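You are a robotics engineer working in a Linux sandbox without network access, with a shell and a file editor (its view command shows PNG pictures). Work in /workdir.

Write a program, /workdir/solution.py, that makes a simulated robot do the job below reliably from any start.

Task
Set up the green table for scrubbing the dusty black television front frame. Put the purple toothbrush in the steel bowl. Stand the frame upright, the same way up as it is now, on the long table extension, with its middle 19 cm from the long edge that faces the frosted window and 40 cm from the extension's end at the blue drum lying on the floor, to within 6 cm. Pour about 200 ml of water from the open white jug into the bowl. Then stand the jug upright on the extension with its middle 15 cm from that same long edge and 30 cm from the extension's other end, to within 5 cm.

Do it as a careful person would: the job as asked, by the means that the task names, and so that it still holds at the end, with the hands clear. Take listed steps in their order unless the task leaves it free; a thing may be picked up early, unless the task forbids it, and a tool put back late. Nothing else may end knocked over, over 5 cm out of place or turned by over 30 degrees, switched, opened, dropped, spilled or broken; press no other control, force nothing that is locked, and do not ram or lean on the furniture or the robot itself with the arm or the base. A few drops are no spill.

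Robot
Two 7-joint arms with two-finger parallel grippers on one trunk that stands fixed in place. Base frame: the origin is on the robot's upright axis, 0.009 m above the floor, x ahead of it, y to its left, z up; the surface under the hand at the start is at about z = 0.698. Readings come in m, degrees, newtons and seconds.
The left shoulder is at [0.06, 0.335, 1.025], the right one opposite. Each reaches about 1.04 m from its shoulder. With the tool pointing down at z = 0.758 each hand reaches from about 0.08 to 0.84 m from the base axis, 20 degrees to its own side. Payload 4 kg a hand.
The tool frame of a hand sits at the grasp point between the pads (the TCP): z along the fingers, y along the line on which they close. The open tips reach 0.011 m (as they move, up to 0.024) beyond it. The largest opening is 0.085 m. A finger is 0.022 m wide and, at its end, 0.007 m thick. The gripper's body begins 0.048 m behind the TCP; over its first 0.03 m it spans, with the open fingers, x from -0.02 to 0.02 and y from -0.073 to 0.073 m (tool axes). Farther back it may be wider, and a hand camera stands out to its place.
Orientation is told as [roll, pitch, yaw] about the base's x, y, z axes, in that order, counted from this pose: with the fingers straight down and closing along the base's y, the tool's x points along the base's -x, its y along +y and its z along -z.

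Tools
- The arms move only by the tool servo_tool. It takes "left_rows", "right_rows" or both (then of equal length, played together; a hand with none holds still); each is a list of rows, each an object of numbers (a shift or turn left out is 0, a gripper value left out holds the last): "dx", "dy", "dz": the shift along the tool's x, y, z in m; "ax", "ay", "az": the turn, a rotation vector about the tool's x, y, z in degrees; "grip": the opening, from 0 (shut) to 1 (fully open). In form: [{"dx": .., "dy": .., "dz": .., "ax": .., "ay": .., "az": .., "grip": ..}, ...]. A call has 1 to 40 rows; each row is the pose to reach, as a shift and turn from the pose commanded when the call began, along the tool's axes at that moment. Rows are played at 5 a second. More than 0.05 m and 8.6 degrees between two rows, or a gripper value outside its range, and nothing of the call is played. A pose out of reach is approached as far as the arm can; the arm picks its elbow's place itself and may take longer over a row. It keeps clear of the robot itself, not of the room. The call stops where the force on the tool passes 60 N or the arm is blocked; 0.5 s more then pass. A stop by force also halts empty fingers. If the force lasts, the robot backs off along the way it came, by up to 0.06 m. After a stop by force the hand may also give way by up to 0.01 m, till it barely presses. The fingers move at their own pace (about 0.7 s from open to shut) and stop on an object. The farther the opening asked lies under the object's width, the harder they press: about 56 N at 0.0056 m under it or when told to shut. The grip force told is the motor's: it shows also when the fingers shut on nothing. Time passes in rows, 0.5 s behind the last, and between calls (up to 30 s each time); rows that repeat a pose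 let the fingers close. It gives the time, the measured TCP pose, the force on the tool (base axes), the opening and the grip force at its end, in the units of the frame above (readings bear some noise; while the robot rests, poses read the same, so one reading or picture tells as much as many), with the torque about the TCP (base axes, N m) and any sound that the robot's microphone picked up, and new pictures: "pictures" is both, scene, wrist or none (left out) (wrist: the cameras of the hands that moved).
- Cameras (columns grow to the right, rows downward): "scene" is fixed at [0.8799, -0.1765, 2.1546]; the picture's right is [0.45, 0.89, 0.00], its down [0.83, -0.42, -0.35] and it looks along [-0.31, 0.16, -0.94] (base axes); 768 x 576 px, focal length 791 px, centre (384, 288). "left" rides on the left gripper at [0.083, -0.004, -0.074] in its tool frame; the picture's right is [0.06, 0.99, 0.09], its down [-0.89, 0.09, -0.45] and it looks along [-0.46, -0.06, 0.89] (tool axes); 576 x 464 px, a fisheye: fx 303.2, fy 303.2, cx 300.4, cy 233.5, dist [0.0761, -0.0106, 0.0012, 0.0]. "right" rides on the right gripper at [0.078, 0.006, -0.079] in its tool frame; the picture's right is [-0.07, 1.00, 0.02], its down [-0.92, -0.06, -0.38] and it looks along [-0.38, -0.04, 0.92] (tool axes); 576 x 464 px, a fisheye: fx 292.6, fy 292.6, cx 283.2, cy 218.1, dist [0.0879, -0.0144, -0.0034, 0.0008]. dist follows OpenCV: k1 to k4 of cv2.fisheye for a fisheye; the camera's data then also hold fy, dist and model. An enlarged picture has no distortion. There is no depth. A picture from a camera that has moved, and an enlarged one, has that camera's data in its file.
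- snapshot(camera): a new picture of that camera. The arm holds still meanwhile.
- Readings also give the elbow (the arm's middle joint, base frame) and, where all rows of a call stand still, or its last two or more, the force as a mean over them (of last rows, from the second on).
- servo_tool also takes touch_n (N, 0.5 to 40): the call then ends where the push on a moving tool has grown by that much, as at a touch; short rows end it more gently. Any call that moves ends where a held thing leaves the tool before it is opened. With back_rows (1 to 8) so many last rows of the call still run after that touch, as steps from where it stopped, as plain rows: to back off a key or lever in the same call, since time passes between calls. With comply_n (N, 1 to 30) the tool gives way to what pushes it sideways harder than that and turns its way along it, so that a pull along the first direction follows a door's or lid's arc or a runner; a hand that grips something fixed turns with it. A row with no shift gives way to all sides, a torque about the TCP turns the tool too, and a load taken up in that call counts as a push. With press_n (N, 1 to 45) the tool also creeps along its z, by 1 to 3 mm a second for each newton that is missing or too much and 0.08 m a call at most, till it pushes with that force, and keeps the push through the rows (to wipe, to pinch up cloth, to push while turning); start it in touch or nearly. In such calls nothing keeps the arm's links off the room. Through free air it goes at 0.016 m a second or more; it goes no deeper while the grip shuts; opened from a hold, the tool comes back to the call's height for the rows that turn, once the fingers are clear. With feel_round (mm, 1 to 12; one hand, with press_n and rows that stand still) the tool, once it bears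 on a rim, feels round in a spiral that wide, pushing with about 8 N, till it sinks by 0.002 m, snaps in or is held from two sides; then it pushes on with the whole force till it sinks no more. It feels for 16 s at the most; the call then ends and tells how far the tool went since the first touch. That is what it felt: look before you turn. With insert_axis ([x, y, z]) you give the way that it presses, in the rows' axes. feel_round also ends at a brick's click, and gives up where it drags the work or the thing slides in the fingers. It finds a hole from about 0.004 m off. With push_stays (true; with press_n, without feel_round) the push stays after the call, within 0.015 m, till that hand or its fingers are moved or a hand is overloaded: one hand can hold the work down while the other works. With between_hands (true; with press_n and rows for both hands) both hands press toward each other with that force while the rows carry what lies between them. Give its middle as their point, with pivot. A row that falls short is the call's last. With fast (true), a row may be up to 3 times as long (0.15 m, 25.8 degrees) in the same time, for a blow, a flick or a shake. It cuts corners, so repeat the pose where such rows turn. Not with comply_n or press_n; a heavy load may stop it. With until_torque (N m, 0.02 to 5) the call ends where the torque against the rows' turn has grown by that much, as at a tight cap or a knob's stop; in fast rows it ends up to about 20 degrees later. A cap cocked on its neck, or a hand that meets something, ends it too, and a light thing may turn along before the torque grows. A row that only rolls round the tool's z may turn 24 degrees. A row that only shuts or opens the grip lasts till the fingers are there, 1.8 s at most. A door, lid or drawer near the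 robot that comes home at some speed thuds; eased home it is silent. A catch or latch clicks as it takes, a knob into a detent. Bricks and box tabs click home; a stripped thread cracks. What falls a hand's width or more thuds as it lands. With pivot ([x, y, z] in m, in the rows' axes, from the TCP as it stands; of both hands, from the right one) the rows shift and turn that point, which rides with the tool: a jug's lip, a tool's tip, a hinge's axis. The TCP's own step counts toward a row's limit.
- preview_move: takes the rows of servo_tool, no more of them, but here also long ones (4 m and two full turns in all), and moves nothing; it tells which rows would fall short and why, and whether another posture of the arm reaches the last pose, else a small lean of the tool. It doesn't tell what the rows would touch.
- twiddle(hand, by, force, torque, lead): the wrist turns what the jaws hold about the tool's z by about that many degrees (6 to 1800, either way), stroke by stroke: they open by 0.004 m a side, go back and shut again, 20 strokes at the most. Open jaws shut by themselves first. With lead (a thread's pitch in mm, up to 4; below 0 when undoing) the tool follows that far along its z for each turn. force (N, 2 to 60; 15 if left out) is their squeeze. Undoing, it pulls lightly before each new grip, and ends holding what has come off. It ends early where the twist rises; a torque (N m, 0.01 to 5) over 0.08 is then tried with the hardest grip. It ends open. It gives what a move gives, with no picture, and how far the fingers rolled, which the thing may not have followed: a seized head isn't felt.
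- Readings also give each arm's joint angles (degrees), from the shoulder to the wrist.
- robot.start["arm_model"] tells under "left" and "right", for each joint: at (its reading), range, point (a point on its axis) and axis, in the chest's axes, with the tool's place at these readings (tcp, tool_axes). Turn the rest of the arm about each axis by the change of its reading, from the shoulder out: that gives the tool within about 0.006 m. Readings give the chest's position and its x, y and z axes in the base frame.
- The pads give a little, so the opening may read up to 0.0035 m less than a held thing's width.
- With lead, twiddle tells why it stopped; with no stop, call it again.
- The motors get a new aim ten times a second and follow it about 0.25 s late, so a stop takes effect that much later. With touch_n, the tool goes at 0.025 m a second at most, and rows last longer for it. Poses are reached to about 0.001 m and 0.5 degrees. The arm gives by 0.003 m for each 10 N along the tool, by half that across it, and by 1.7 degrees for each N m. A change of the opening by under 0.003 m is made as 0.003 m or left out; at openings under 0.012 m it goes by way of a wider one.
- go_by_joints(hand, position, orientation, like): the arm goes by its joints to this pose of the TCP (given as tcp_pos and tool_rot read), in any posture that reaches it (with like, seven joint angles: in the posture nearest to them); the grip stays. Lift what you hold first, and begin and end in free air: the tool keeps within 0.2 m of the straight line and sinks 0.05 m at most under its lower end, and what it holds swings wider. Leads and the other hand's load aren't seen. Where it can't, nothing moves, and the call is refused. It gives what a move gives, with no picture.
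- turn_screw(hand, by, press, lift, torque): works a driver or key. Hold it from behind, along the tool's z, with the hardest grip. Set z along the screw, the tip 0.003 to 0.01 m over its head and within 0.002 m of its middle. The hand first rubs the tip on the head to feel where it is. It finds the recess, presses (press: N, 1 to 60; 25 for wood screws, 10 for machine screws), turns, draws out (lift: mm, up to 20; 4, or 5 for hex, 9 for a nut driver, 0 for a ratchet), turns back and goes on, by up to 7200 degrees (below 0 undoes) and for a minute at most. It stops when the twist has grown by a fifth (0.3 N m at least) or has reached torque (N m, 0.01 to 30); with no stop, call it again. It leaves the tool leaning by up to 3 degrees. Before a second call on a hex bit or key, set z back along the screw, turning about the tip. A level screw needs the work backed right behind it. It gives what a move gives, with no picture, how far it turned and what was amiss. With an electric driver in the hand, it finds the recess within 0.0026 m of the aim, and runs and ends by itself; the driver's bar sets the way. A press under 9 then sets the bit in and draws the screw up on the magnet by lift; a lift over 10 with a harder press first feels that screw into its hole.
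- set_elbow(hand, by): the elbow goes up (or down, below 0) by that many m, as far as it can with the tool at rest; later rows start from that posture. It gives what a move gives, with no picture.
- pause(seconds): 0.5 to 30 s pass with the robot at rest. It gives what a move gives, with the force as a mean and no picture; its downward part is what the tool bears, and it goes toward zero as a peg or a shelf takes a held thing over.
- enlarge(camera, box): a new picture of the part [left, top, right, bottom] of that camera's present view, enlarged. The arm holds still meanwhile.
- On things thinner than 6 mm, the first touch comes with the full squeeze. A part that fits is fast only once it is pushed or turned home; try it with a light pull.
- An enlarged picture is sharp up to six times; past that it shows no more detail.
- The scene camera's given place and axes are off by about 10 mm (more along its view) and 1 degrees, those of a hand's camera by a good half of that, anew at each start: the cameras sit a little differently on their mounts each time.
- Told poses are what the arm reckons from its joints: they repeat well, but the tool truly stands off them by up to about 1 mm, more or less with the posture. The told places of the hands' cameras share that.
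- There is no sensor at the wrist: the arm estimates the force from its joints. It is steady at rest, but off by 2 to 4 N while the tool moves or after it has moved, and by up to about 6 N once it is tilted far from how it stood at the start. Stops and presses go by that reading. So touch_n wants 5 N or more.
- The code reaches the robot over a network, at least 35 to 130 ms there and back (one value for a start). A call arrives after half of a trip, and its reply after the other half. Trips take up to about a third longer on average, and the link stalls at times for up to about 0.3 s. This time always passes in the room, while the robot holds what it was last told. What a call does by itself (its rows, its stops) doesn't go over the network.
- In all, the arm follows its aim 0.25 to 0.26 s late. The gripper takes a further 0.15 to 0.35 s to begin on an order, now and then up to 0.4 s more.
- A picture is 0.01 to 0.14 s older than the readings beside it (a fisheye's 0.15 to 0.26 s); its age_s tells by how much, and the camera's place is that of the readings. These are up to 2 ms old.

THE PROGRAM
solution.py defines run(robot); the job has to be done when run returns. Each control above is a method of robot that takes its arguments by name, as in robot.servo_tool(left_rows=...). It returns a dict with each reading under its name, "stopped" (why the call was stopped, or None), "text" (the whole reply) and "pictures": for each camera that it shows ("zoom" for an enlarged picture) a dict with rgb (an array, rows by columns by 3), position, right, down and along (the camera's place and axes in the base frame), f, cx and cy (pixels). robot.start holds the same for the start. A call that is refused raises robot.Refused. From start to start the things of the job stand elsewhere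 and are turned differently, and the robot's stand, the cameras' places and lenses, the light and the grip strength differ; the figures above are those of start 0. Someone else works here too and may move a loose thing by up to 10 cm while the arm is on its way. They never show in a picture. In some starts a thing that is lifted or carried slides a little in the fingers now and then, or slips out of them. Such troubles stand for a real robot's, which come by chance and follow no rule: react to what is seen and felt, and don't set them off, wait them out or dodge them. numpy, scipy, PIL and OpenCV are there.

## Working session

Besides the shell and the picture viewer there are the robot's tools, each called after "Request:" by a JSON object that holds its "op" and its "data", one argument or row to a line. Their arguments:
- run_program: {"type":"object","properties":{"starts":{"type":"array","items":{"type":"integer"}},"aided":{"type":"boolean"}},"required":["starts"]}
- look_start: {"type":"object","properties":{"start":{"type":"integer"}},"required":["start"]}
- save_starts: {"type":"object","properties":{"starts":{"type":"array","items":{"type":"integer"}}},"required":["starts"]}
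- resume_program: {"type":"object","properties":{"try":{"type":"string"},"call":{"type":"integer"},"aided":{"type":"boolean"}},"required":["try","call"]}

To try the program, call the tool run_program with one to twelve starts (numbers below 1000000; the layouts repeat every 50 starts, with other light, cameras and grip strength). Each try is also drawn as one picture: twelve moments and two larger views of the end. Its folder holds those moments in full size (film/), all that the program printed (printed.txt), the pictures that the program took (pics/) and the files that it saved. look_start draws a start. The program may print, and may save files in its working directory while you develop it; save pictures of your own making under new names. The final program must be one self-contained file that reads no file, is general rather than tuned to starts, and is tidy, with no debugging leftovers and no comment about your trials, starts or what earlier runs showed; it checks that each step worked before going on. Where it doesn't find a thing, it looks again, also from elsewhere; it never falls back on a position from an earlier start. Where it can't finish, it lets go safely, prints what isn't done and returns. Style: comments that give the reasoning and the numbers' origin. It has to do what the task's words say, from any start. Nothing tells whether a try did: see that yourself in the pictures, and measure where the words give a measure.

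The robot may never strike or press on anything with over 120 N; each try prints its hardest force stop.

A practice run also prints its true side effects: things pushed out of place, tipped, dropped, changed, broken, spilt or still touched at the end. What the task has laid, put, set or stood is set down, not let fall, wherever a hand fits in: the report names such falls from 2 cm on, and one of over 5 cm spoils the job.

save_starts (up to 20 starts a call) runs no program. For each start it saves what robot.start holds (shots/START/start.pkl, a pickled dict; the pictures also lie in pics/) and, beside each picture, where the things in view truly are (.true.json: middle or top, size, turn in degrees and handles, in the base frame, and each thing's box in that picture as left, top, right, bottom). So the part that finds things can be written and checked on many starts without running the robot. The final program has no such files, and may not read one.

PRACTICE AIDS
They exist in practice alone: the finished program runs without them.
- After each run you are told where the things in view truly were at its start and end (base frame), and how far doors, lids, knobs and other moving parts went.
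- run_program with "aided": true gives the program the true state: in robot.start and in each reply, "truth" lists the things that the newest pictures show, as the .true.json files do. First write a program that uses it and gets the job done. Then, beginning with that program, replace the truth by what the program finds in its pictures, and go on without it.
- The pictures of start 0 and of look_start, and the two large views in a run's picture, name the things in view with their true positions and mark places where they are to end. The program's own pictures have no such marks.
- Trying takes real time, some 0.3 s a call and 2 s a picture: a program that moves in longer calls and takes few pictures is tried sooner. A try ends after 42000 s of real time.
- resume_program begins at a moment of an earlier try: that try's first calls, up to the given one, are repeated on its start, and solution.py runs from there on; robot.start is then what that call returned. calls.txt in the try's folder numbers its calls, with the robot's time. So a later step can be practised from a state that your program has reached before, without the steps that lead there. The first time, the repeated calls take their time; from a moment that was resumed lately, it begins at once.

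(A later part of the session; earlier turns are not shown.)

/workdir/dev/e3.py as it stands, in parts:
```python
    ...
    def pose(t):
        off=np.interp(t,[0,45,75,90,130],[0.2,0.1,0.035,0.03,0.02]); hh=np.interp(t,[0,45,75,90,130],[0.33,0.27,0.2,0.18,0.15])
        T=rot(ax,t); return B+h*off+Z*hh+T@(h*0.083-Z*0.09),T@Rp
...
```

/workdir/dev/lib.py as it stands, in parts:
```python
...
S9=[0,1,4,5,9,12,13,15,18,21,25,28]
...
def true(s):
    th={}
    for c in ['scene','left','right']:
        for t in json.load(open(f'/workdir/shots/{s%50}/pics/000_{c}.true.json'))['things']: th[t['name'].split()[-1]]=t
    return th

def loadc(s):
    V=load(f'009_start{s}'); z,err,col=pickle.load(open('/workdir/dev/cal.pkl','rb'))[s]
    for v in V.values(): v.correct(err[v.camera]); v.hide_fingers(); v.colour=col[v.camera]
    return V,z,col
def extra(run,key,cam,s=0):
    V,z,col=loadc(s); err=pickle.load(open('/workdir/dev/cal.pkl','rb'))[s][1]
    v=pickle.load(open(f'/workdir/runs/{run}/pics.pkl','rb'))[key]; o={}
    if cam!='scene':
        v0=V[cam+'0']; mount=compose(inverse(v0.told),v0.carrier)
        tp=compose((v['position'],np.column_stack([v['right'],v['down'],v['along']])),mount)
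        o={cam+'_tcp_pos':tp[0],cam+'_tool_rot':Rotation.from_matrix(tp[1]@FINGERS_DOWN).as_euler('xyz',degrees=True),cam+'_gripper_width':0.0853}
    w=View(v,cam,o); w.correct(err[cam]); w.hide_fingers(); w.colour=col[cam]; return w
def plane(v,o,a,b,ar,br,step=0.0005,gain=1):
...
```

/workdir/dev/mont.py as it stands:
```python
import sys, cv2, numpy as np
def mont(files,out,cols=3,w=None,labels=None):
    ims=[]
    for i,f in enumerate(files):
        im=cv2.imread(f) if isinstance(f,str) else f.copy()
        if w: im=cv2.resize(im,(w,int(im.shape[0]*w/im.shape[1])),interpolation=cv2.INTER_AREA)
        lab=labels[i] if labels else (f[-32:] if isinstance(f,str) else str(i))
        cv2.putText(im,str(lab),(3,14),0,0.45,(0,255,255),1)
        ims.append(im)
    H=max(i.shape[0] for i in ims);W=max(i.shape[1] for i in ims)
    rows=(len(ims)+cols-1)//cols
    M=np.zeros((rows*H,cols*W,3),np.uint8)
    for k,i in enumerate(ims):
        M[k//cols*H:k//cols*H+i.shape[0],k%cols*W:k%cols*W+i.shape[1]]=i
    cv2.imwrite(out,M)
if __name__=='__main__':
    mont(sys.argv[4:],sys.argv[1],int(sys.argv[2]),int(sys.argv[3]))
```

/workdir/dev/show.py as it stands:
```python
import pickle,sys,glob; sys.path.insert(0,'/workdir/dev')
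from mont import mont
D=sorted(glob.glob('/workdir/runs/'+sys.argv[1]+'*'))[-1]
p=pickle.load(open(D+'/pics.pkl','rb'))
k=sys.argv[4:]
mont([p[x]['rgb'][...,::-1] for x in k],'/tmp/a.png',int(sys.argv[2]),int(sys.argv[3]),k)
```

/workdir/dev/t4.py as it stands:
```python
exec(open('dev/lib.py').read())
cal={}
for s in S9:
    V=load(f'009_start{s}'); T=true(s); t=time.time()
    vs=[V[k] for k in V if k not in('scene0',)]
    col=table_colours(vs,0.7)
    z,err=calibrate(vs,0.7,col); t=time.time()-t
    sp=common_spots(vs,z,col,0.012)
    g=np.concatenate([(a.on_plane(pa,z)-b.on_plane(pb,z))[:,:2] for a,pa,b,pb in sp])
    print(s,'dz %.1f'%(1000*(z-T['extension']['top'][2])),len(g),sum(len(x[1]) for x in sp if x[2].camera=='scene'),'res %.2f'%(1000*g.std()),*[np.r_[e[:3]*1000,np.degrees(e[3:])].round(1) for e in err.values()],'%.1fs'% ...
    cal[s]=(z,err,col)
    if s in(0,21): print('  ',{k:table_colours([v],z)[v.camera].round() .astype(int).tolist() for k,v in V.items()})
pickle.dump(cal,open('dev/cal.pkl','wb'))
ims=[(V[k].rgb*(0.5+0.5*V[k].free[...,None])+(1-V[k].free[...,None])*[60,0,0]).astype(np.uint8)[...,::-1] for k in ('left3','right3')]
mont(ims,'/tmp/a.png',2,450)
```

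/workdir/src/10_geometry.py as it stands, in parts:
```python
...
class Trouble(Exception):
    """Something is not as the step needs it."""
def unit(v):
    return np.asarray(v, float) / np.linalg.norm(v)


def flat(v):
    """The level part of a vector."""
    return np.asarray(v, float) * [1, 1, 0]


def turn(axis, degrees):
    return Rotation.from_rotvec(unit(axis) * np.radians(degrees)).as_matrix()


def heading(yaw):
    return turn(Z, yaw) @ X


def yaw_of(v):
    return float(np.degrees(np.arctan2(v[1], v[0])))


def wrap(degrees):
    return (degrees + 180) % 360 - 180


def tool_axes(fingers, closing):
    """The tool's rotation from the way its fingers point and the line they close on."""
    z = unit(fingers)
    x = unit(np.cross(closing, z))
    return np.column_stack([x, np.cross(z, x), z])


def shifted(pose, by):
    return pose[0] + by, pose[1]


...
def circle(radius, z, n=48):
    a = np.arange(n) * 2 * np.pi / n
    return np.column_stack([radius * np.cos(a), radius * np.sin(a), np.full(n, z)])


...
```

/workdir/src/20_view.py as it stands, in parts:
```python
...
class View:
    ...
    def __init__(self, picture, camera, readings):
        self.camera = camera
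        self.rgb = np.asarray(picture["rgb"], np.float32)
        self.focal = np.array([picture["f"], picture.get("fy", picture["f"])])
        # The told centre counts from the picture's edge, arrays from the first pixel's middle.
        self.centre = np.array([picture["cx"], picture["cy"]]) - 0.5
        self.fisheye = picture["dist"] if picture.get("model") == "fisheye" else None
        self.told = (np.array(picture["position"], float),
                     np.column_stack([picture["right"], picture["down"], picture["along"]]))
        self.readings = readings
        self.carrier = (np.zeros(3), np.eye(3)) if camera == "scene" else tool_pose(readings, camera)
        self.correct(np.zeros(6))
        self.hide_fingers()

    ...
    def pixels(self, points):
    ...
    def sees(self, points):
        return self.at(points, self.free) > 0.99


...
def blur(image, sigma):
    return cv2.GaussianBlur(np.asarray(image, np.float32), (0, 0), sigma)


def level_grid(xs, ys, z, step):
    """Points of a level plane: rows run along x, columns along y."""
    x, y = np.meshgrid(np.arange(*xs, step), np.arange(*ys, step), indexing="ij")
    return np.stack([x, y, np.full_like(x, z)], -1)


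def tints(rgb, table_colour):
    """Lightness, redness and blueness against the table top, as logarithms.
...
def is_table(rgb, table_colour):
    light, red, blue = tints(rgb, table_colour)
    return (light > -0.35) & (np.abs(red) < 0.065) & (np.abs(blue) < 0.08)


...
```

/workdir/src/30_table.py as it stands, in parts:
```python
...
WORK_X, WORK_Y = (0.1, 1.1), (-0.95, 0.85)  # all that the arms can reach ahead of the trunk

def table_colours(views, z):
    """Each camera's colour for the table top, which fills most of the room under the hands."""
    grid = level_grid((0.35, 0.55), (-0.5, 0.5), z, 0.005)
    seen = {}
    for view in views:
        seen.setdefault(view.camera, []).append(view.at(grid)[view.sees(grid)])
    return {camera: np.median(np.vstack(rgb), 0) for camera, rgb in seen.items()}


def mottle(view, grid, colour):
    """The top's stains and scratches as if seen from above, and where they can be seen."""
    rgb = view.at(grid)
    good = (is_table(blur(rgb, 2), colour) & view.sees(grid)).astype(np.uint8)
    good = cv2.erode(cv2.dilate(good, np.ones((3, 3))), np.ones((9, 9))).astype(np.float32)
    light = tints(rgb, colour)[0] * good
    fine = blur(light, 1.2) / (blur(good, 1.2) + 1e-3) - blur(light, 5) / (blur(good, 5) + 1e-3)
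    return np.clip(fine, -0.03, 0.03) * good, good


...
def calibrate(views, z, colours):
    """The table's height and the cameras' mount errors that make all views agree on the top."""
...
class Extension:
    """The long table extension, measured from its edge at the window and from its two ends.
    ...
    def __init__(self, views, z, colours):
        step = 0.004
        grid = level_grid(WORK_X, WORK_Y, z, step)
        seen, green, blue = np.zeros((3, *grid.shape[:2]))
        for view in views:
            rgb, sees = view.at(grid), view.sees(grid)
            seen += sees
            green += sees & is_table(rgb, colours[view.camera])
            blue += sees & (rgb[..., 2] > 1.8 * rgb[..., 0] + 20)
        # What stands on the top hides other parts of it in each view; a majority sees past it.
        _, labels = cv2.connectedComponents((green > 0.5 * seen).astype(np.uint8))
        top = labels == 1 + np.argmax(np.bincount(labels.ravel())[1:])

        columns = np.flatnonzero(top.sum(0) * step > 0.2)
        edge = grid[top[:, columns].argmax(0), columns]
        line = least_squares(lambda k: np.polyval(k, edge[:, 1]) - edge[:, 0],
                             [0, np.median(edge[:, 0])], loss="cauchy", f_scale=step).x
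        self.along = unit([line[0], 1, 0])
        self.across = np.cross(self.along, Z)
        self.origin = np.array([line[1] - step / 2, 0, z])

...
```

```bash
cd /workdir; cat > dev/t6.py <<'E'
exec(open('dev/lib.py').read())
ims=[]
for s in S9:
    V,z,col=loadc(s); T=true(s)['extension']; c=np.array(T['top']); u=heading(T['yaw']); n=np.cross(Z,u)
    out=[]
    for k in('right2','scene1'):
        v=V[k]; rng=np.random.default_rng(0)
        for a,b in (((0.35,0.6),(-0.15,0.15)),((0.68,0.8),(-0.15,0.15))):
            P=c+rng.uniform(*a,(300,1))*u+rng.uniform(*b,(300,1))*n; P=P[v.sees(P)]
            if len(P): out.append(np.median(tints(v.at(P),v.colour),1).round(2))
    j=true(s)['jug']; P=np.array(j['centre'])+rng.uniform(-0.04,0.04,(300,3))+Z*0.03; v=V['right2']
    print(s,*out,'jug',np.median(tints(v.at(P),v.colour),1).round(2))
    grid=level_grid(WORK_X,WORK_Y,z,0.005)
    vs=[V[k] for k in V if k!='scene0']
    ims.append(cv2.cvtColor((255*sum(v.sees(grid)&is_table(v.at(grid),v.colour) for v in vs)/(1e-3+sum(v.sees(grid) for v in vs))).astype(np.uint8),8))
mont(ims[:9],'/tmp/a.png',3,labels=S9)
E
python3 dev/t6.py
```

```text
0 [0.02 0.01 0.01] [-0.26  0.17  0.02] [0.03 0.   0.01] [-0.26  0.17  0.02] jug [-0.09  0.08  0.01]
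1 [0.01 0.01 0.01] [-0.32  0.14  0.01] [-0.03  0.    0.01] [-0.42  0.14  0.01] jug [ 0.02  0.08 -0.01]
4 [0.01 0.01 0.01] [-0.22  0.15  0.02] [0.03 0.   0.01] [-0.13  0.15  0.03] jug [0.06 0.09 0.01]
5 [-0.02  0.01  0.01] [-0.44  0.17 -0.01] [-0.04  0.    0.01] jug [ 0.14  0.06 -0.01]
9 [-0.02 -0.01  0.01] [-0.17  0.13 -0.01] [-0.01  0.    0.01] [-0.16  0.17 -0.01] jug [0.01 0.06 0.01]
12 [0.02 0.   0.01] [-0.27  0.15  0.  ] [-0.    0.    0.01] [-0.28  0.15 -0.  ] jug [-0.09  0.09  0.01]
13 [-0.01 -0.01  0.  ] [-0.38  0.13  0.02] [-0.02 -0.01  0.01] jug [ 0.08  0.13 -0.02]
15 [0.02 0.01 0.01] [-0.37  0.14  0.  ] [-0.02  0.01  0.01] [-0.43  0.15 -0.01] jug [-0.09  0.09  0.01]
18 [0. 0. 0.] [-0.13  0.16  0.01] [-0.02  0.    0.01] [-0.17  0.18  0.  ] jug [ 0.05  0.06 -0.01]
21 [0.02 0.   0.01] [-0.45  0.16  0.02] [ 0.01 -0.    0.01] [-0.42  0.16  0.03] jug [-0.05  0.09  0.01]
25 [0.03 0.   0.01] [-0.26  0.12 -0.03] [-0.01 -0.    0.01] [-0.25  0.13 -0.03] jug [0.19 0.06 0.01]
28 [0.03 0.01 0.02] [-0.38  0.15 -0.02] [-0.01  0.    0.01] [-0.41  0.13 -0.02] jug [ 0.21  0.09 -0.  ]
```

View /tmp/a.png

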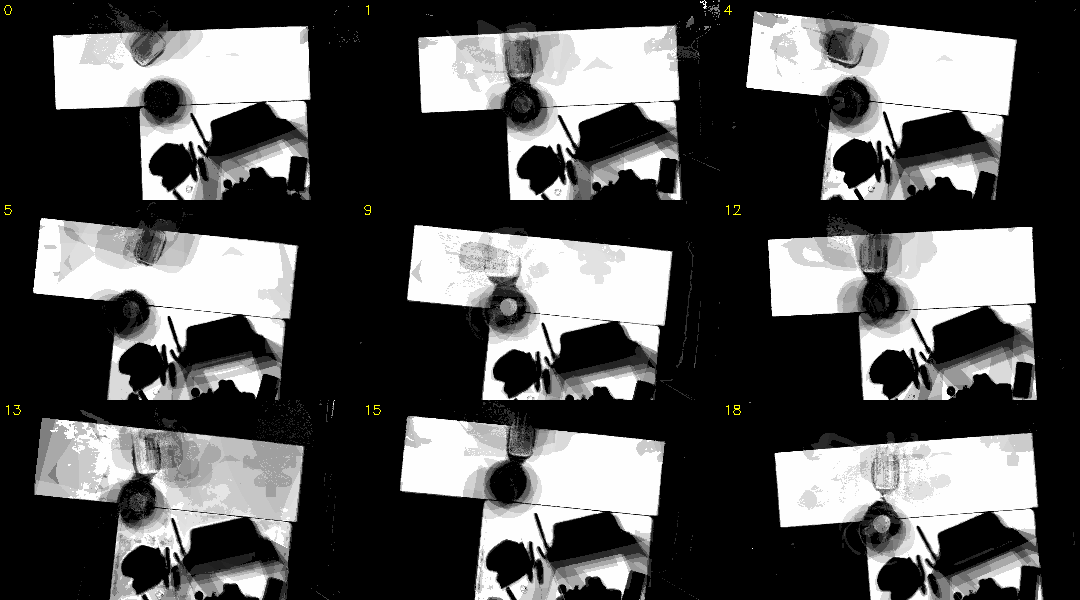

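```bash
cd /workdir; python3 - <<'E'
exec(open('dev/lib.py').read())
V,z,col=loadc(13)
print({k:table_colours([v],z)[v.camera].round() .astype(int).tolist() for k,v in V.items()})
s=open('src/30_table.py').read()
s=s.replace('''        _, labels = cv2.connectedComponents((green > 0.5 * seen).astype(np.uint8))
        top = labels == 1 + np.argmax(np.bincount(labels.ravel())[1:])
''','''        top = (green > 0.5 * seen) & (green > 1)
        top = cv2.morphologyEx(top.astype(np.uint8), cv2.MORPH_OPEN, np.ones((11, 11))) > 0
''')
open('src/30_table.py','w').write(s)
E
python3 dev/t5.py | tail -7
```

```text
{'left0': [219, 247, 226], 'right0': [202, 224, 228], 'scene0': [189, 207, 195], 'left1': [216, 245, 224], 'left2': [202, 228, 209], 'right1': [207, 239, 242], 'right2': [254, 254, 254], 'left3': [227, 254, 234], 'right3': [248, 254, 254], 'right4': [206, 237, 240], 'scene1': [192, 209, 197]}
12 [-2. -1.  3.] 0.011 0.004 -0.2 1
13 [ 3. 19. -1.] -0.034 0.007 -0.2 1
15 [-1. -2.  0.] 0.009 0.004 0.3 1
18 [-1.  1.  2.] 0.008 0.001 -0.5 1
21 [-2. -1. -0.] 0.011 0.004 -0.1 1
25 [-2. -2.  2.] 0.009 0.004 -0.0 1
28 [-1. -1. -1.] 0.013 0.004 -0.4 1
```

View /tmp/a.png

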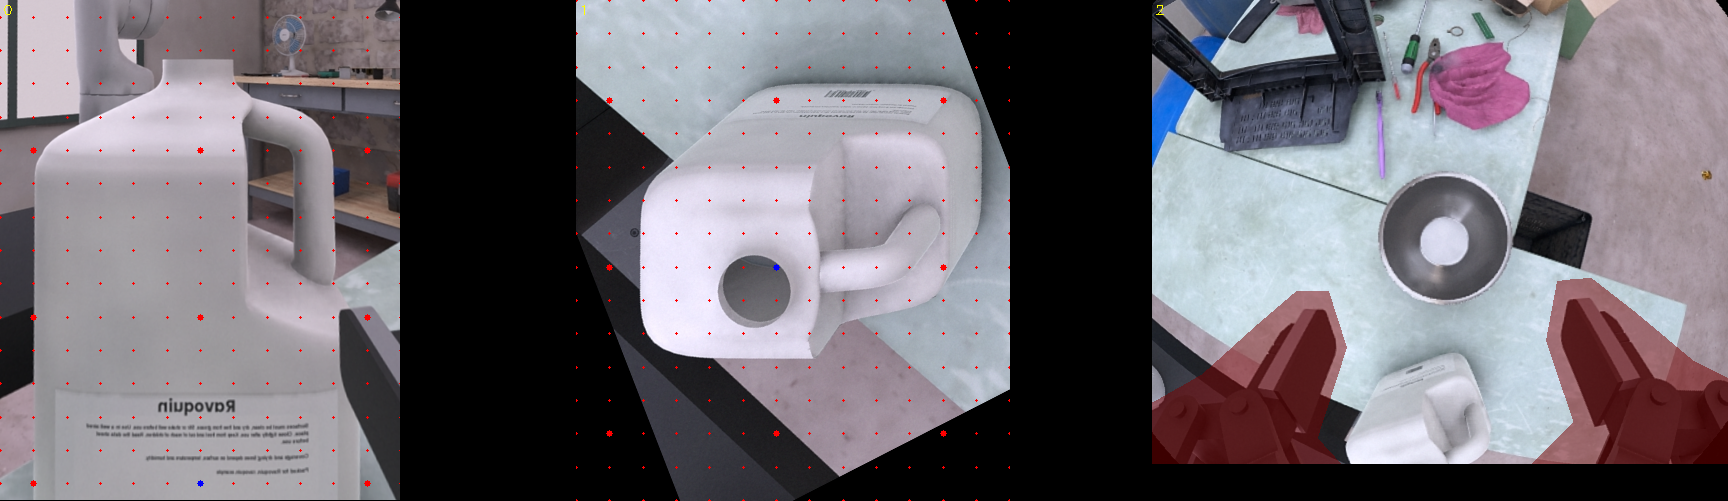

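View /tmp/b.png

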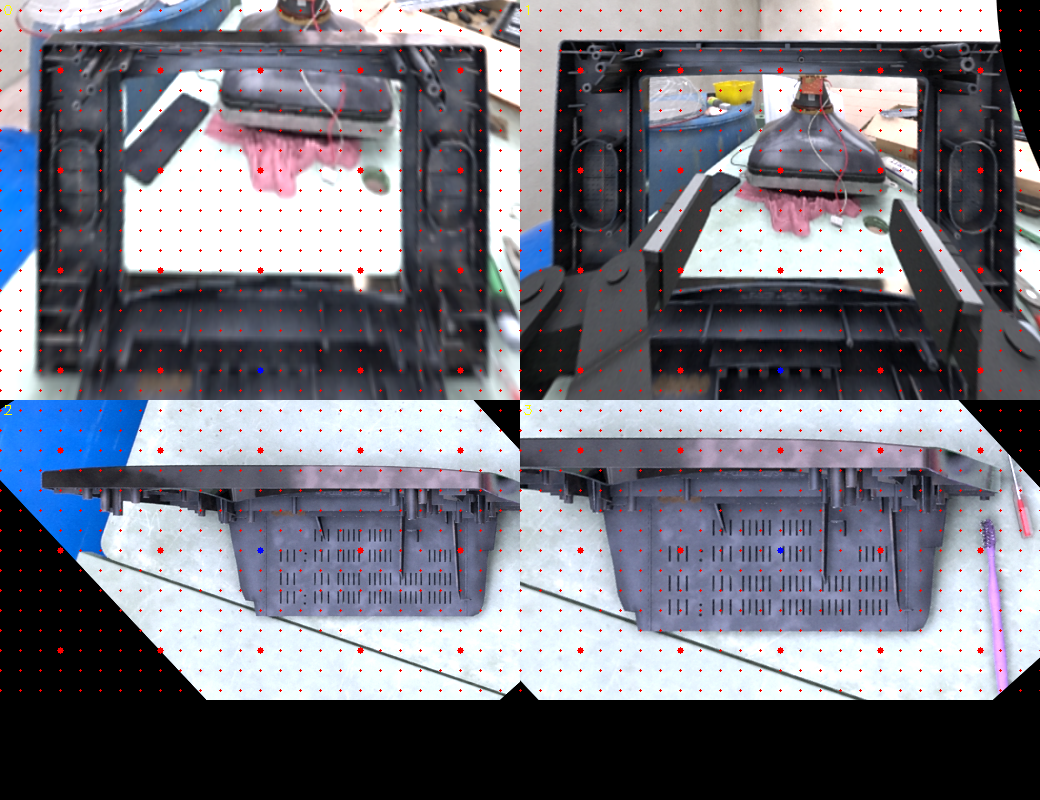

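```bash
cd /workdir
python3 dev/show.py 009_start13 4 400 right1 right2 right3 right4; python3 - <<'E'
exec(open('dev/lib.py').read())
for s in S9:
    V,z,col=loadc(s); print(s,[int(table_colours([v],z)[v.camera][1]) for k,v in V.items()])
E
```

```text
0 [215, 206, 202, 226, 215, 226, 218, 210, 211, 209, 205]
1 [214, 220, 176, 210, 203, 211, 214, 211, 216, 215, 179]
4 [229, 238, 213, 228, 229, 230, 233, 246, 228, 234, 215]
5 [227, 225, 213, 223, 233, 215, 213, 215, 220, 223, 215]
9 [223, 247, 209, 246, 221, 212, 213, 231, 224, 236, 206]
12 [194, 215, 200, 208, 213, 213, 219, 216, 211, 233, 199]
13 [247, 223, 207, 244, 228, 239, 254, 253, 254, 237, 208]
15 [200, 222, 197, 217, 192, 227, 221, 196, 235, 238, 202]
18 [209, 208, 202, 240, 234, 210, 203, 222, 216, 197, 206]
21 [203, 218, 204, 217, 205, 223, 211, 216, 202, 218, 207]
25 [207, 197, 208, 205, 217, 215, 223, 209, 208, 212, 210]
28 [232, 197, 239, 230, 237, 225, 205, 235, 211, 195, 245]
```

View /tmp/a.png

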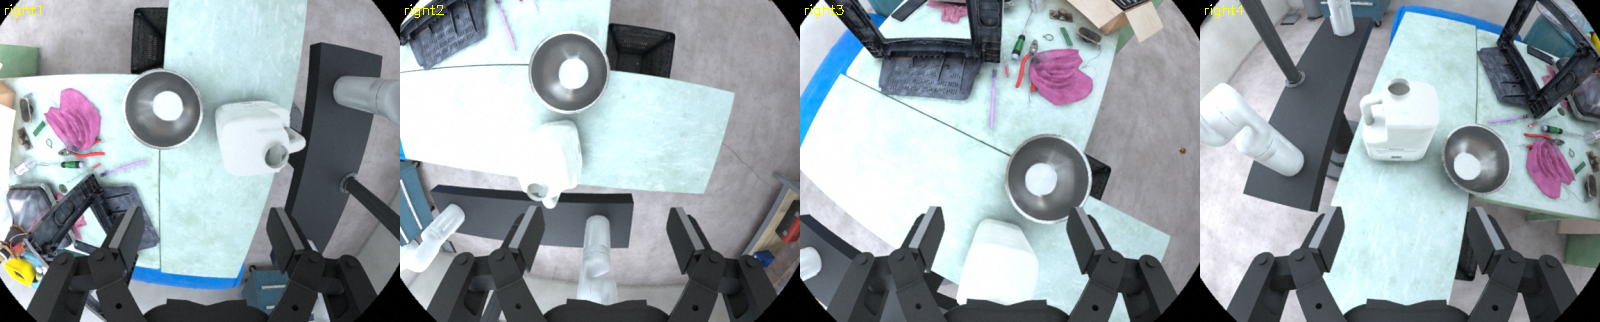

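```bash
cd /workdir; cat > dev/t7.py <<'E'
exec(open('dev/lib.py').read())
T=true(0); b=T['bowl']; B=np.array([*b['centre'][:2],b['foot_top_z'][0]]); sc=0.982
ims=[]
for run,k in (('003_start0','l0'),('003_start0','l1')):
    v=extra(run,k,'left'); d=unit(flat(B-v.position)); print(v.position-B)
    ims.append(plane(v,B,np.cross(d,Z)*sc,Z*sc,(-0.13,0.13),(-0.04,0.2),0.0005))
v=extra('003_start0','zbowl','scene')
for z in (0.09,0.003):
    r=np.arange(0.03,0.11,0.001); prof=np.array([np.median(v.at(B+circle(x*sc,z*sc,90)).mean(1)) for x in r])
    g=np.abs(np.diff(prof)); print(z,[(round(r[i]+0.0005,4),int(g[i])) for i in np.argsort(-g)[:6]])
v=extra('006_start0','end','left');ims.append(plane(v,B+Z*0.04,X*sc,Y*sc,(-0.13,0.13),(-0.13,0.11),0.0005))
mont(ims,'/tmp/a.png',3)
E
python3 dev/t7.py
```

```text
[-0.1512  0.3009  0.3284]
[-0.0594  0.1981  0.1483]
0.09 [(np.float64(0.0945), 42), (np.float64(0.0935), 35), (np.float64(0.0925), 25), (np.float64(0.0985), 25), (np.float64(0.0345), 20), (np.float64(0.0975), 20)]
0.003 [(np.float64(0.0425), 49), (np.float64(0.0435), 34), (np.float64(0.0445), 24), (np.float64(0.0985), 17), (np.float64(0.0415), 13), (np.float64(0.0995), 8)]
```

View /tmp/a.png

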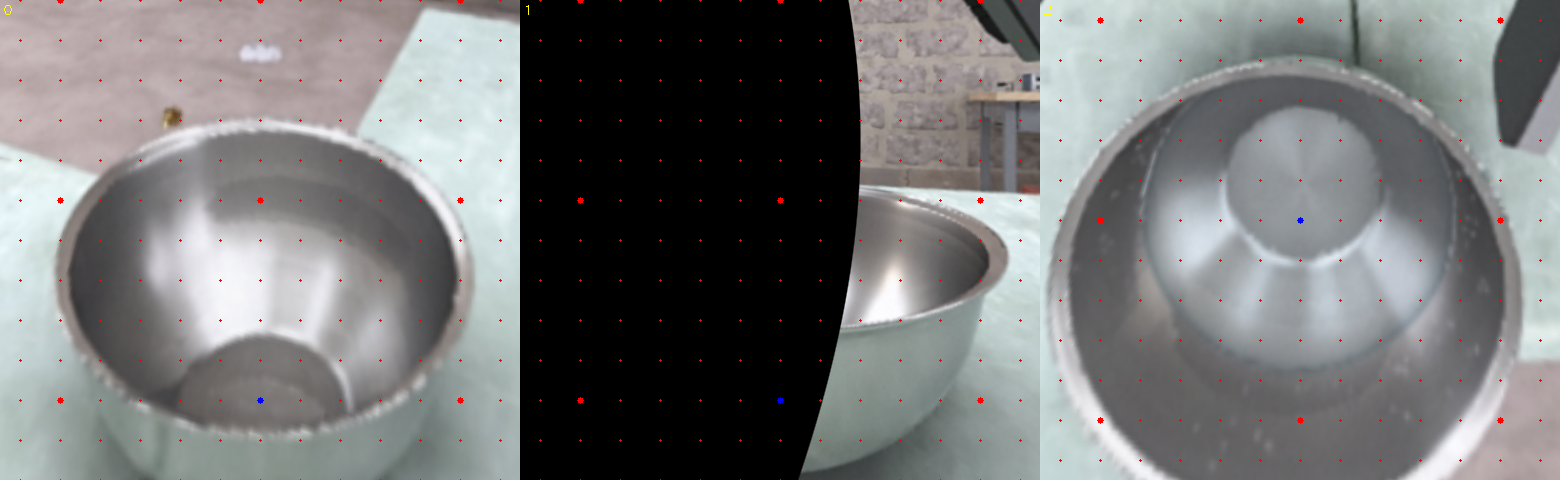

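```bash
cd /workdir
cat > src/40_things.py <<'E'
# --------------------------------------------------------------------------------------
# The things: outline models, and their fit to the edges in the pictures
# --------------------------------------------------------------------------------------


class Shape:
    """Convex parts, and rings that show as lines, about the middle of a thing's foot."""

    def __init__(self, name, parts, rings=(), round_=False):
        self.name, self.parts, self.rings, self.round = name, parts, rings, round_
        self.hulls = [ConvexHull(part) for part in parts]
        self.planes = [np.unique(hull.equations.round(7), axis=0) for hull in self.hulls]
        self.corners = np.vstack(parts)

    def distance(self, points):
        """How far the points lie outside (a little less than true next to edges)."""
        return np.min([(points @ p[:, :3].T + p[:, 3]).max(-1) for p in self.planes], 0)

    def outline(self, eye, spacing):
        """Points of the lines that are seen from the eye, and the lines' directions."""
        points, tangents = [], []
        for ring in self.rings:
            p, t = along_lines(ring, np.roll(ring, 1, 0), spacing)
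            points.append(p)
            tangents.append(t)
        # Steel mirrors the table, so the bowl's side has no outline to rely on.
        for k, hull in enumerate(() if self.round else self.hulls):
            facing = hull.equations @ np.r_[eye, 1] > 0
            face, corner = np.nonzero(facing[:, None] & ~facing[hull.neighbors])
            ends = [hull.points[hull.simplices[face, (corner + i) % 3]] for i in (1, 2)]
            p, t = along_lines(*ends, spacing)
            for planes in self.planes[:k] + self.planes[k + 1:]:
                rate = (eye - p) @ planes[:, :3].T
                cut = (0.0005 - p @ planes[:, :3].T - planes[:, 3]) / (rate + 1e-12)
                seen = np.where(rate < 0, cut, 0).max(1, initial=0) > np.where(rate > 0, cut, 1).min(1)
                p, t = p[seen], t[seen]
            points.append(p)
            tangents.append(t)
        return np.vstack(points), np.vstack(tangents)


def along_lines(starts, ends, spacing):
    """Evenly spaced points on a set of line segments, and the segments' directions there."""
    lengths = np.linalg.norm(ends - starts, axis=1)
    total = np.cumsum(lengths)
    at = np.arange(spacing / 2, lengths.sum(), spacing)
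    i = np.searchsorted(total, at)
    tangents = (ends - starts)[i] / lengths[i, None]
    return ends[i] - tangents * (total[i] - at)[:, None], tangents


def jug_section(z, x_max=0.085, inset=0.0):
    """The jug's level section: 170 by 116 mm with corners of radius 26 mm."""
    corner = circle(0.026 - inset, z, 16) @ turn(Z, 11.25)
    section = corner + np.sign(corner) * [0.059, 0.032, 0]
    section[:, 0] = np.minimum(section[:, 0], x_max)
    return section


def rod(a, b, radius):
    ring = circle(radius, 0, 12) @ tool_axes(np.subtract(b, a), Y).T
    return np.vstack([ring + a, ring + b])


# The proportions are measured in calibrated pictures; each thing's size is fitted anew.
# Jug: x points to the handle, which stands in a notch of the body; the neck is in the middle.
HANDLE_X, HANDLE_WIDTH, MOUTH_Z, MOUTH_RADIUS = 0.068, 0.023, 0.254, 0.021
JUG = Shape("jug", [
    np.vstack([jug_section(0, inset=0.008), jug_section(0.012), jug_section(0.118),
               jug_section(0.125, inset=0.005)]),
    np.vstack([jug_section(0.11, 0.024), jug_section(0.194, 0.024),
               jug_section(0.206, 0.024, 0.006), circle(0.024, 0.239, 16)]),
    rod((0, 0, 0.235), (0, 0, MOUTH_Z), MOUTH_RADIUS),
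    rod((HANDLE_X, 0, 0.12), (HANDLE_X, 0, 0.206), HANDLE_WIDTH / 2),
    rod((0.064, 0, 0.211), (0.02, 0, 0.224), HANDLE_WIDTH / 2),
], rings=[circle(MOUTH_RADIUS, MOUTH_Z, 24)])

# Frame: x runs along its width, y to its face; it stands on a plate that reaches backward.
BAR_Y, BAR_Z = (0.061, 0.082), (0.296, 0.329)
FRAME = Shape("television frame", [
    box((-0.219, 0.219), BAR_Y, BAR_Z),
    box((-0.22, -0.134), (0.055, 0.078), (0.003, 0.32)),
    box((0.134, 0.22), (0.055, 0.078), (0.003, 0.32)),
    box((-0.2, 0.2), (0.045, 0.081), (0.003, 0.075)),
    np.vstack([box((-0.145, 0.145), [-0.082], (0, 0.004)), box((-0.169, 0.169), [0.06], (0, 0.004))]),
])

# Bowl: the inner wall's radius by height, from the flat bottom to the rim's inner edge.
WALL_Z = np.array([0.002, 0.006, 0.012, 0.023, 0.036, 0.06, 0.09])
WALL_R = np.array([0.043, 0.051, 0.060, 0.070, 0.078, 0.087, 0.094])
RIM_RADIUS, RIM_Z = 0.0995, 0.09
BOWL = Shape("bowl", [np.vstack([circle(0.05, 0, 24), circle(0.082, 0.036, 24),
                                 circle(RIM_RADIUS, RIM_Z, 24)])],
             rings=[circle(WALL_R[-1], RIM_Z), circle(RIM_RADIUS, RIM_Z - 0.001)], round_=True)


class Thing:
    """A shape at a pose and in a size."""

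    def __init__(self, shape, pose, scale=1.0):
        self.shape, self.pose, self.scale = shape, pose, scale
        self.foot = pose[0]
        self.yaw = yaw_of(pose[1][:, 0])

    def at(self, pose):
        return Thing(self.shape, pose, self.scale)

    def point(self, own):
        """From the shape's own measures to the base frame."""
        return self.foot + self.scale * np.asarray(own) @ self.pose[1].T

    def own(self, points):
        return (points - self.foot) @ self.pose[1] / self.scale

    def distance(self, points):
        return self.scale * self.shape.distance(self.own(points))

    def outline(self, view, spacing):
        """The outline in own measures, and its direction in the picture as a doubled angle."""
        own, tangents = self.shape.outline(self.own(view.position), spacing)
        run = view.pixels(self.point(own + 0.001 * tangents)) - view.pixels(self.point(own))
        angle = 2 * np.arctan2(run[:, 0], -run[:, 1])
        return own, np.column_stack([np.cos(angle), np.sin(angle)])


def edge_field(view, sigma):
    """The edges' directions as doubled angles, so that light-dark and dark-light count alike.

    Dividing by the contrast nearby lets the faint edge of white on pale green count nearly
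    as much as black on green. Clutter runs in all directions and so sums to nothing.
    """
    sigma = 2 ** (np.round(2 * np.log2(max(sigma, 1))) / 2)
    if sigma not in view.fields:
        light, red, blue = tints(blur(view.rgb, sigma) + 40, np.ones(3))
        layers = np.dstack([light, 2 * red, blue]).astype(np.float32)
        gy, gx = np.gradient(layers * sigma, axis=(0, 1))
        xx, yy, xy = (gx * gx).sum(2), (gy * gy).sum(2), (gx * gy).sum(2)
        strength = np.sqrt(xx + yy) + 1e-9
        nearby = cv2.dilate(strength, np.ones((int(2 * sigma) * 2 + 1,) * 2))
        weight = 1 / (strength * (blur(nearby, sigma) + 0.012))  # 0.012: a step of 3 percent
        view.fields[sigma] = np.dstack([(xx - yy) * weight, 2 * xy * weight]).astype(np.float32)
    return view.fields[sigma] * view.free[..., None]


def field_for(view, thing, width):
    """The edge field blurred to a width in metres at the thing's distance."""
    middle = thing.point(thing.shape.corners.mean(0))
    return edge_field(view, width * view.focal[0] / np.linalg.norm(middle - view.position))


def scan(thing, views, reach, step, yaws):
    """The best upright poses within a square round the thing's foot, as (score, thing)."""
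    offsets = level_grid((-reach, reach + 1e-6), (-reach, reach + 1e-6), 0, step).reshape(-1, 1, 3)
    fields = [field_for(view, thing, 0.4 * step) for view in views]
    found = []
    for yaw in [0] if thing.shape.round else yaws:
        turned = thing.at((thing.foot, turn(Z, yaw)))
        score = 0
        for view, field in zip(views, fields):
            own, directions = turned.outline(view, 0.012)
            score += np.einsum("ijk,jk->i", view.at(turned.point(own) + offsets, field), directions)
        best = np.argmax(score)
        found.append((score[best], turned.at(shifted(turned.pose, offsets[best, 0]))))
    return found


def refine(thing, views, vary, count, widths=(0.004, 0.0015, 0.0007)):
    """Fit by `count` parameters, of which vary(thing, x) makes a changed thing.

    A parameter's unit is about a metre at the outline. Gives the thing and its match: the
    mean agreement of the outline in view with the edges, 0 for chance and 1 at the most.
    """
    for width in widths:
        lines = [(view, field_for(view, thing, width), *thing.outline(view, 0.004)) for view in views]

        def cost(x):
            moved = vary(thing, x)
            return -sum(np.vdot(view.at(moved.point(own), field), directions)
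                        for view, field, own, directions in lines)

        simplex = 1.5 * width * np.vstack([np.zeros(count), np.eye(count)])
        fit = minimize(cost, simplex[0], method="Nelder-Mead",
                       options={"initial_simplex": simplex, "xatol": width / 10, "fatol": 1})
        thing = vary(thing, fit.x)
    shares = [view.sees(thing.point(own)) for view, _, own, _ in lines]
    # Less than half of one outline in view proves nothing.
    return thing, -fit.fun / max(sum(map(np.sum, shares)), len(shares[0]) / 2)


def standing(thing, x):
    """The thing slid over the table, scaled and (unless it is round) turned."""
    yaw = thing.yaw + (0 if thing.shape.round else np.degrees(x[3] / 0.1))
    scale = np.clip(thing.scale + x[2] / 0.2, 0.85, 1.15)
    return Thing(thing.shape, (thing.foot + [x[0], x[1], 0], turn(Z, yaw)), scale)


def settle(candidates, views):
    """The best of the scanned poses after a close fit."""
    best = [thing for _, thing in sorted(candidates, key=lambda c: -c[0])[:4]]
    fits = [refine(thing, views, standing, 3 if thing.shape.round else 4) for thing in best]
    return max(fits, key=lambda fit: fit[1])


def find_anywhere(shape, views, z, scale):
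    """Search all of the table that the arms reach, in tiles that share one outline."""
    tiles = level_grid((0.35, 0.9), (-0.6, 0.61), z, 0.24).reshape(-1, 3)
    found = [c for foot in tiles for c in
             scan(Thing(shape, (foot, np.eye(3)), scale), views, 0.12, 0.02, range(0, 360, 15))]
    return find_near(max(found, key=lambda c: c[0])[1], views)


def find_near(thing, views):
    """Search round the last known place, a little farther than someone may have moved it."""
    return settle(scan(thing, views, 0.12, 0.008, thing.yaw + np.arange(0, 360, 7.5)), views)


class Brush:
    """The toothbrush lying on the table, found by its purple."""

    def __init__(self, view, z):
        grid = level_grid(WORK_X, WORK_Y, z + 0.005, 0.0015)  # through its handle's middle
        light, red, blue = tints(view.at(grid), view.table_colour)
        mask = cv2.morphologyEx(is_purple(red, blue).astype(np.uint8), cv2.MORPH_CLOSE, np.ones((3, 3)))
        hidden = cv2.dilate((~view.sees(grid)).astype(np.uint8), np.ones((5, 5))) > 0
        _, labels, stats, _ = cv2.connectedComponentsWithStats(mask)
        for label in 1 + np.argsort(-stats[1:, cv2.CC_STAT_AREA])[:8]:
            blob = labels == label
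            points = grid[blob]
            way = np.linalg.svd(points - points.mean(0), full_matrices=False)[2][0]
            run = (points - points.mean(0)) @ way
            slim = np.std(points @ np.cross(way, Z)) < 0.007
            if slim and 0.15 < np.ptp(run) < 0.22 and not hidden[blob].any():
                break
        else:
            raise Trouble("the toothbrush isn't seen")
        self.length = np.ptp(run)
        self.middle = flat(points.mean(0) + way * (run.max() + run.min()) / 2) + z * Z
        # The bristles make the head the darker end.
        shade = [light[blob][abs(run - end) < 0.025].mean() for end in (run.min(), run.max())]
        self.to_head = way if shade[1] < shade[0] else -way


def is_purple(red, blue):
    """Red and blue both well over green and about alike; the rags are far redder."""
    return (red > 0.16) & (blue > 0.2) & (blue > 0.75 * red) & (blue < 2.2 * red)


E
python3 - <<'E'
s=open('/workdir/src/20_view.py').read()
s=s.replace("        self.readings = readings\n","        self.readings = readings\n        self.fields = {}\n        self.table_colour = None\n")
open('/workdir/src/20_view.py','w').write(s)
s=open('/workdir/src/30_table.py').read()
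s=s.replace('''        seen.setdefault(view.camera, []).append(view.at(grid)[view.sees(grid)])
''','''        rgb = view.at(grid)
        seen.setdefault(view.camera, []).append(rgb[view.sees(grid) & ~is_glare(rgb)])
''').replace('''            rgb, sees = view.at(grid), view.sees(grid)
            seen += sees
            green += sees & is_table(rgb, colours[view.camera])''','''            rgb, sees = blur(view.at(grid), 0.7), view.sees(grid)
            seen += sees
            green += sees & (is_table(rgb, colours[view.camera]) | is_glare(rgb))''').replace('''def table_colours(''','''def is_glare(rgb):
    """Where the top mirrors the window, a picture runs into white and has no colour left."""
    return rgb.max(-1) > 250


def table_colours(''')
open('/workdir/src/30_table.py','w').write(s)
E
sed -i 's/\.colour=/.table_colour=/g' dev/lib.py
cat > dev/t8.py <<'E'
exec(open('dev/lib.py').read())
def err(t,T,ref):
    return '%4.0f %4.0f y%5.1f s%5.1f'%(*(1000*(t.foot-T['centre']))[:2],0 if t.shape.round else wrap(t.yaw-T['yaw']),100*(t.scale/(T['size'][0]/ref)-1))
for s in S9:
    V,z,col=loadc(s); T=true(s); out=[]; t0=time.time()
    e=Extension([V[k] for k in V if k!='scene0'],z,col)
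    for shape,n,ref,ks in ((BOWL,'bowl',0.2,['right1','right2','scene1']),(JUG,'jug',0.17,['right1','right2','scene1','left0']),(FRAME,'frame',0.442,['left3','scene1'])):
        t,m=find_anywhere(shape,[V[k] for k in ks],z,1.0); out.append('| '+err(t,T[n],ref)+' m%.2f'%m)
    for k in ('right3','left3','scene1'):
        try:
            b=Brush(V[k],z); tb=T['toothbrush']; out.append('|%3.0f %3.0f y%4.1f l%3.0f'%(*(1000*(b.middle-tb['centre']))[:2],wrap(yaw_of(b.to_head)-tb['yaw']),1000*(b.length-tb['size'][0])))
        except Trouble: out.append('| none')
    print('%2d'%s,'%3.0f'%(1000*(np.diff(e.ends)[0]-T['extension']['size'][0])),*out,'%.0fs'%(time.time()-t0),flush=True)
E
python3 dev/t4.py | grep dz | cut -c1-32 | paste - - -; python3 dev/t8.py
```

```text
0 dz -1.7 2755 816 res 1.13 [-1.	1 dz 0.7 2827 820 res 1.33 [-2.4	4 dz -0.9 3138 874 res 1.25 [ -0
5 dz 0.7 3286 847 res 1.05 [ 2.8	9 dz 0.6 3047 749 res 1.38 [ 1.4	12 dz 2.6 2727 851 res 1.07 [-1.
13 dz -0.5 1768 501 res 1.58 [  	15 dz 0.4 2719 815 res 1.97 [-6.	18 dz 1.9 2522 724 res 1.89 [-9.
21 dz -0.1 2401 662 res 1.31 [-2	25 dz 1.6 2486 572 res 1.56 [ 3.	28 dz -1.5 2804 848 res 0.70 [-1
 0  12 |    3    3 y  0.0 s -3.2 m0.47 |   -0    1 y  0.0 s  0.8 m0.49 |    3   -0 y -0.0 s -0.1 m0.45 |  1   1 y 0.3 l -3 | -2  -2 y-0.0 l -9 |  0   0 y 0.2 l -4 9s
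 1   6 |    2    3 y  0.0 s -3.8 m0.46 |   -0   -0 y  0.6 s  0.4 m0.55 |    1   -3 y  0.6 s -0.7 m0.45 | -2   2 y-0.1 l -4 | none | -1  -0 y-0.2 l -4 9s
 4  11 |   -2    3 y  0.0 s -3.5 m0.51 |   -1   -1 y -0.6 s  0.6 m0.48 |    3    0 y  0.8 s -0.2 m0.34 | -0  -1 y-0.3 l -3 | none |  0  -0 y-0.2 l -3 10s
 5 104 |   -0   -0 y  0.0 s -1.0 m0.59 |   -0    0 y -1.1 s  0.3 m0.55 |   -1    1 y -0.3 s -0.7 m0.43 | -1   1 y 0.2 l -4 | -2  -0 y 0.1 l -8 | -2  -0 y 0.0 l -3 10s
 9   9 |    0    1 y  0.0 s -5.4 m0.51 |   -1   -0 y -0.5 s  0.7 m0.55 |    0    3 y  0.1 s -0.1 m0.40 |  1   2 y 0.6 l -3 | none | -1   0 y 0.1 l -5 10s
12  10 |   -1    1 y  0.0 s -6.3 m0.46 |   -1    0 y -0.0 s  0.1 m0.54 |    0   -0 y  0.9 s -0.8 m0.36 | -2   1 y-0.2 l -4 | -5  -0 y-0.1 l -8 | -2   1 y-0.2 l -4 10s
13   8 |    2    2 y  0.0 s -3.9 m0.50 |   -0   -1 y -0.5 s  0.3 m0.49 |    1    2 y -0.4 s -0.3 m0.40 |  3   3 y-0.1 l -5 | -2  -2 y-0.2 l-12 | -1  -1 y-0.1 l -6 10s
15   9 |   -3    2 y  0.0 s -3.2 m0.49 |   -1   -1 y -0.5 s  1.0 m0.55 |    2   -0 y  0.1 s -0.7 m0.42 |  3   6 y 0.8 l -1 | none |  0   1 y 0.3 l -4 11s
18   6 |    2   -0 y  0.0 s -5.3 m0.51 |    0   -1 y  0.4 s  0.3 m0.50 |    4   -3 y  0.6 s -0.3 m0.47 |  1   1 y-0.2 l -2 |  1  -5 y-0.9 l -6 |  2  -1 y-0.7 l -3 10s
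21  11 |    0    3 y  0.0 s -3.7 m0.52 |    0   -1 y -0.4 s  0.1 m0.51 |    3   -2 y  0.3 s -0.3 m0.44 |  0   3 y 0.2 l -2 | -3  -2 y-0.1 l-12 |  0   1 y-0.2 l -4 10s
25   9 |    1    1 y  0.0 s -5.5 m0.54 |    0   -2 y -0.1 s  0.2 m0.52 |    1   -1 y  0.2 s -0.8 m0.41 | -2   0 y 0.2 l-10 | -7  -2 y 0.0 l-13 | -2   0 y-0.1 l -5 9s
28 204 |   -2    2 y  0.0 s -2.4 m0.53 |   -1    0 y -0.7 s  0.9 m0.51 |    2    1 y  0.5 s -0.3 m0.44 |  1   0 y-0.3 l -3 | none | -0   0 y-0.6 l -5 9s
```

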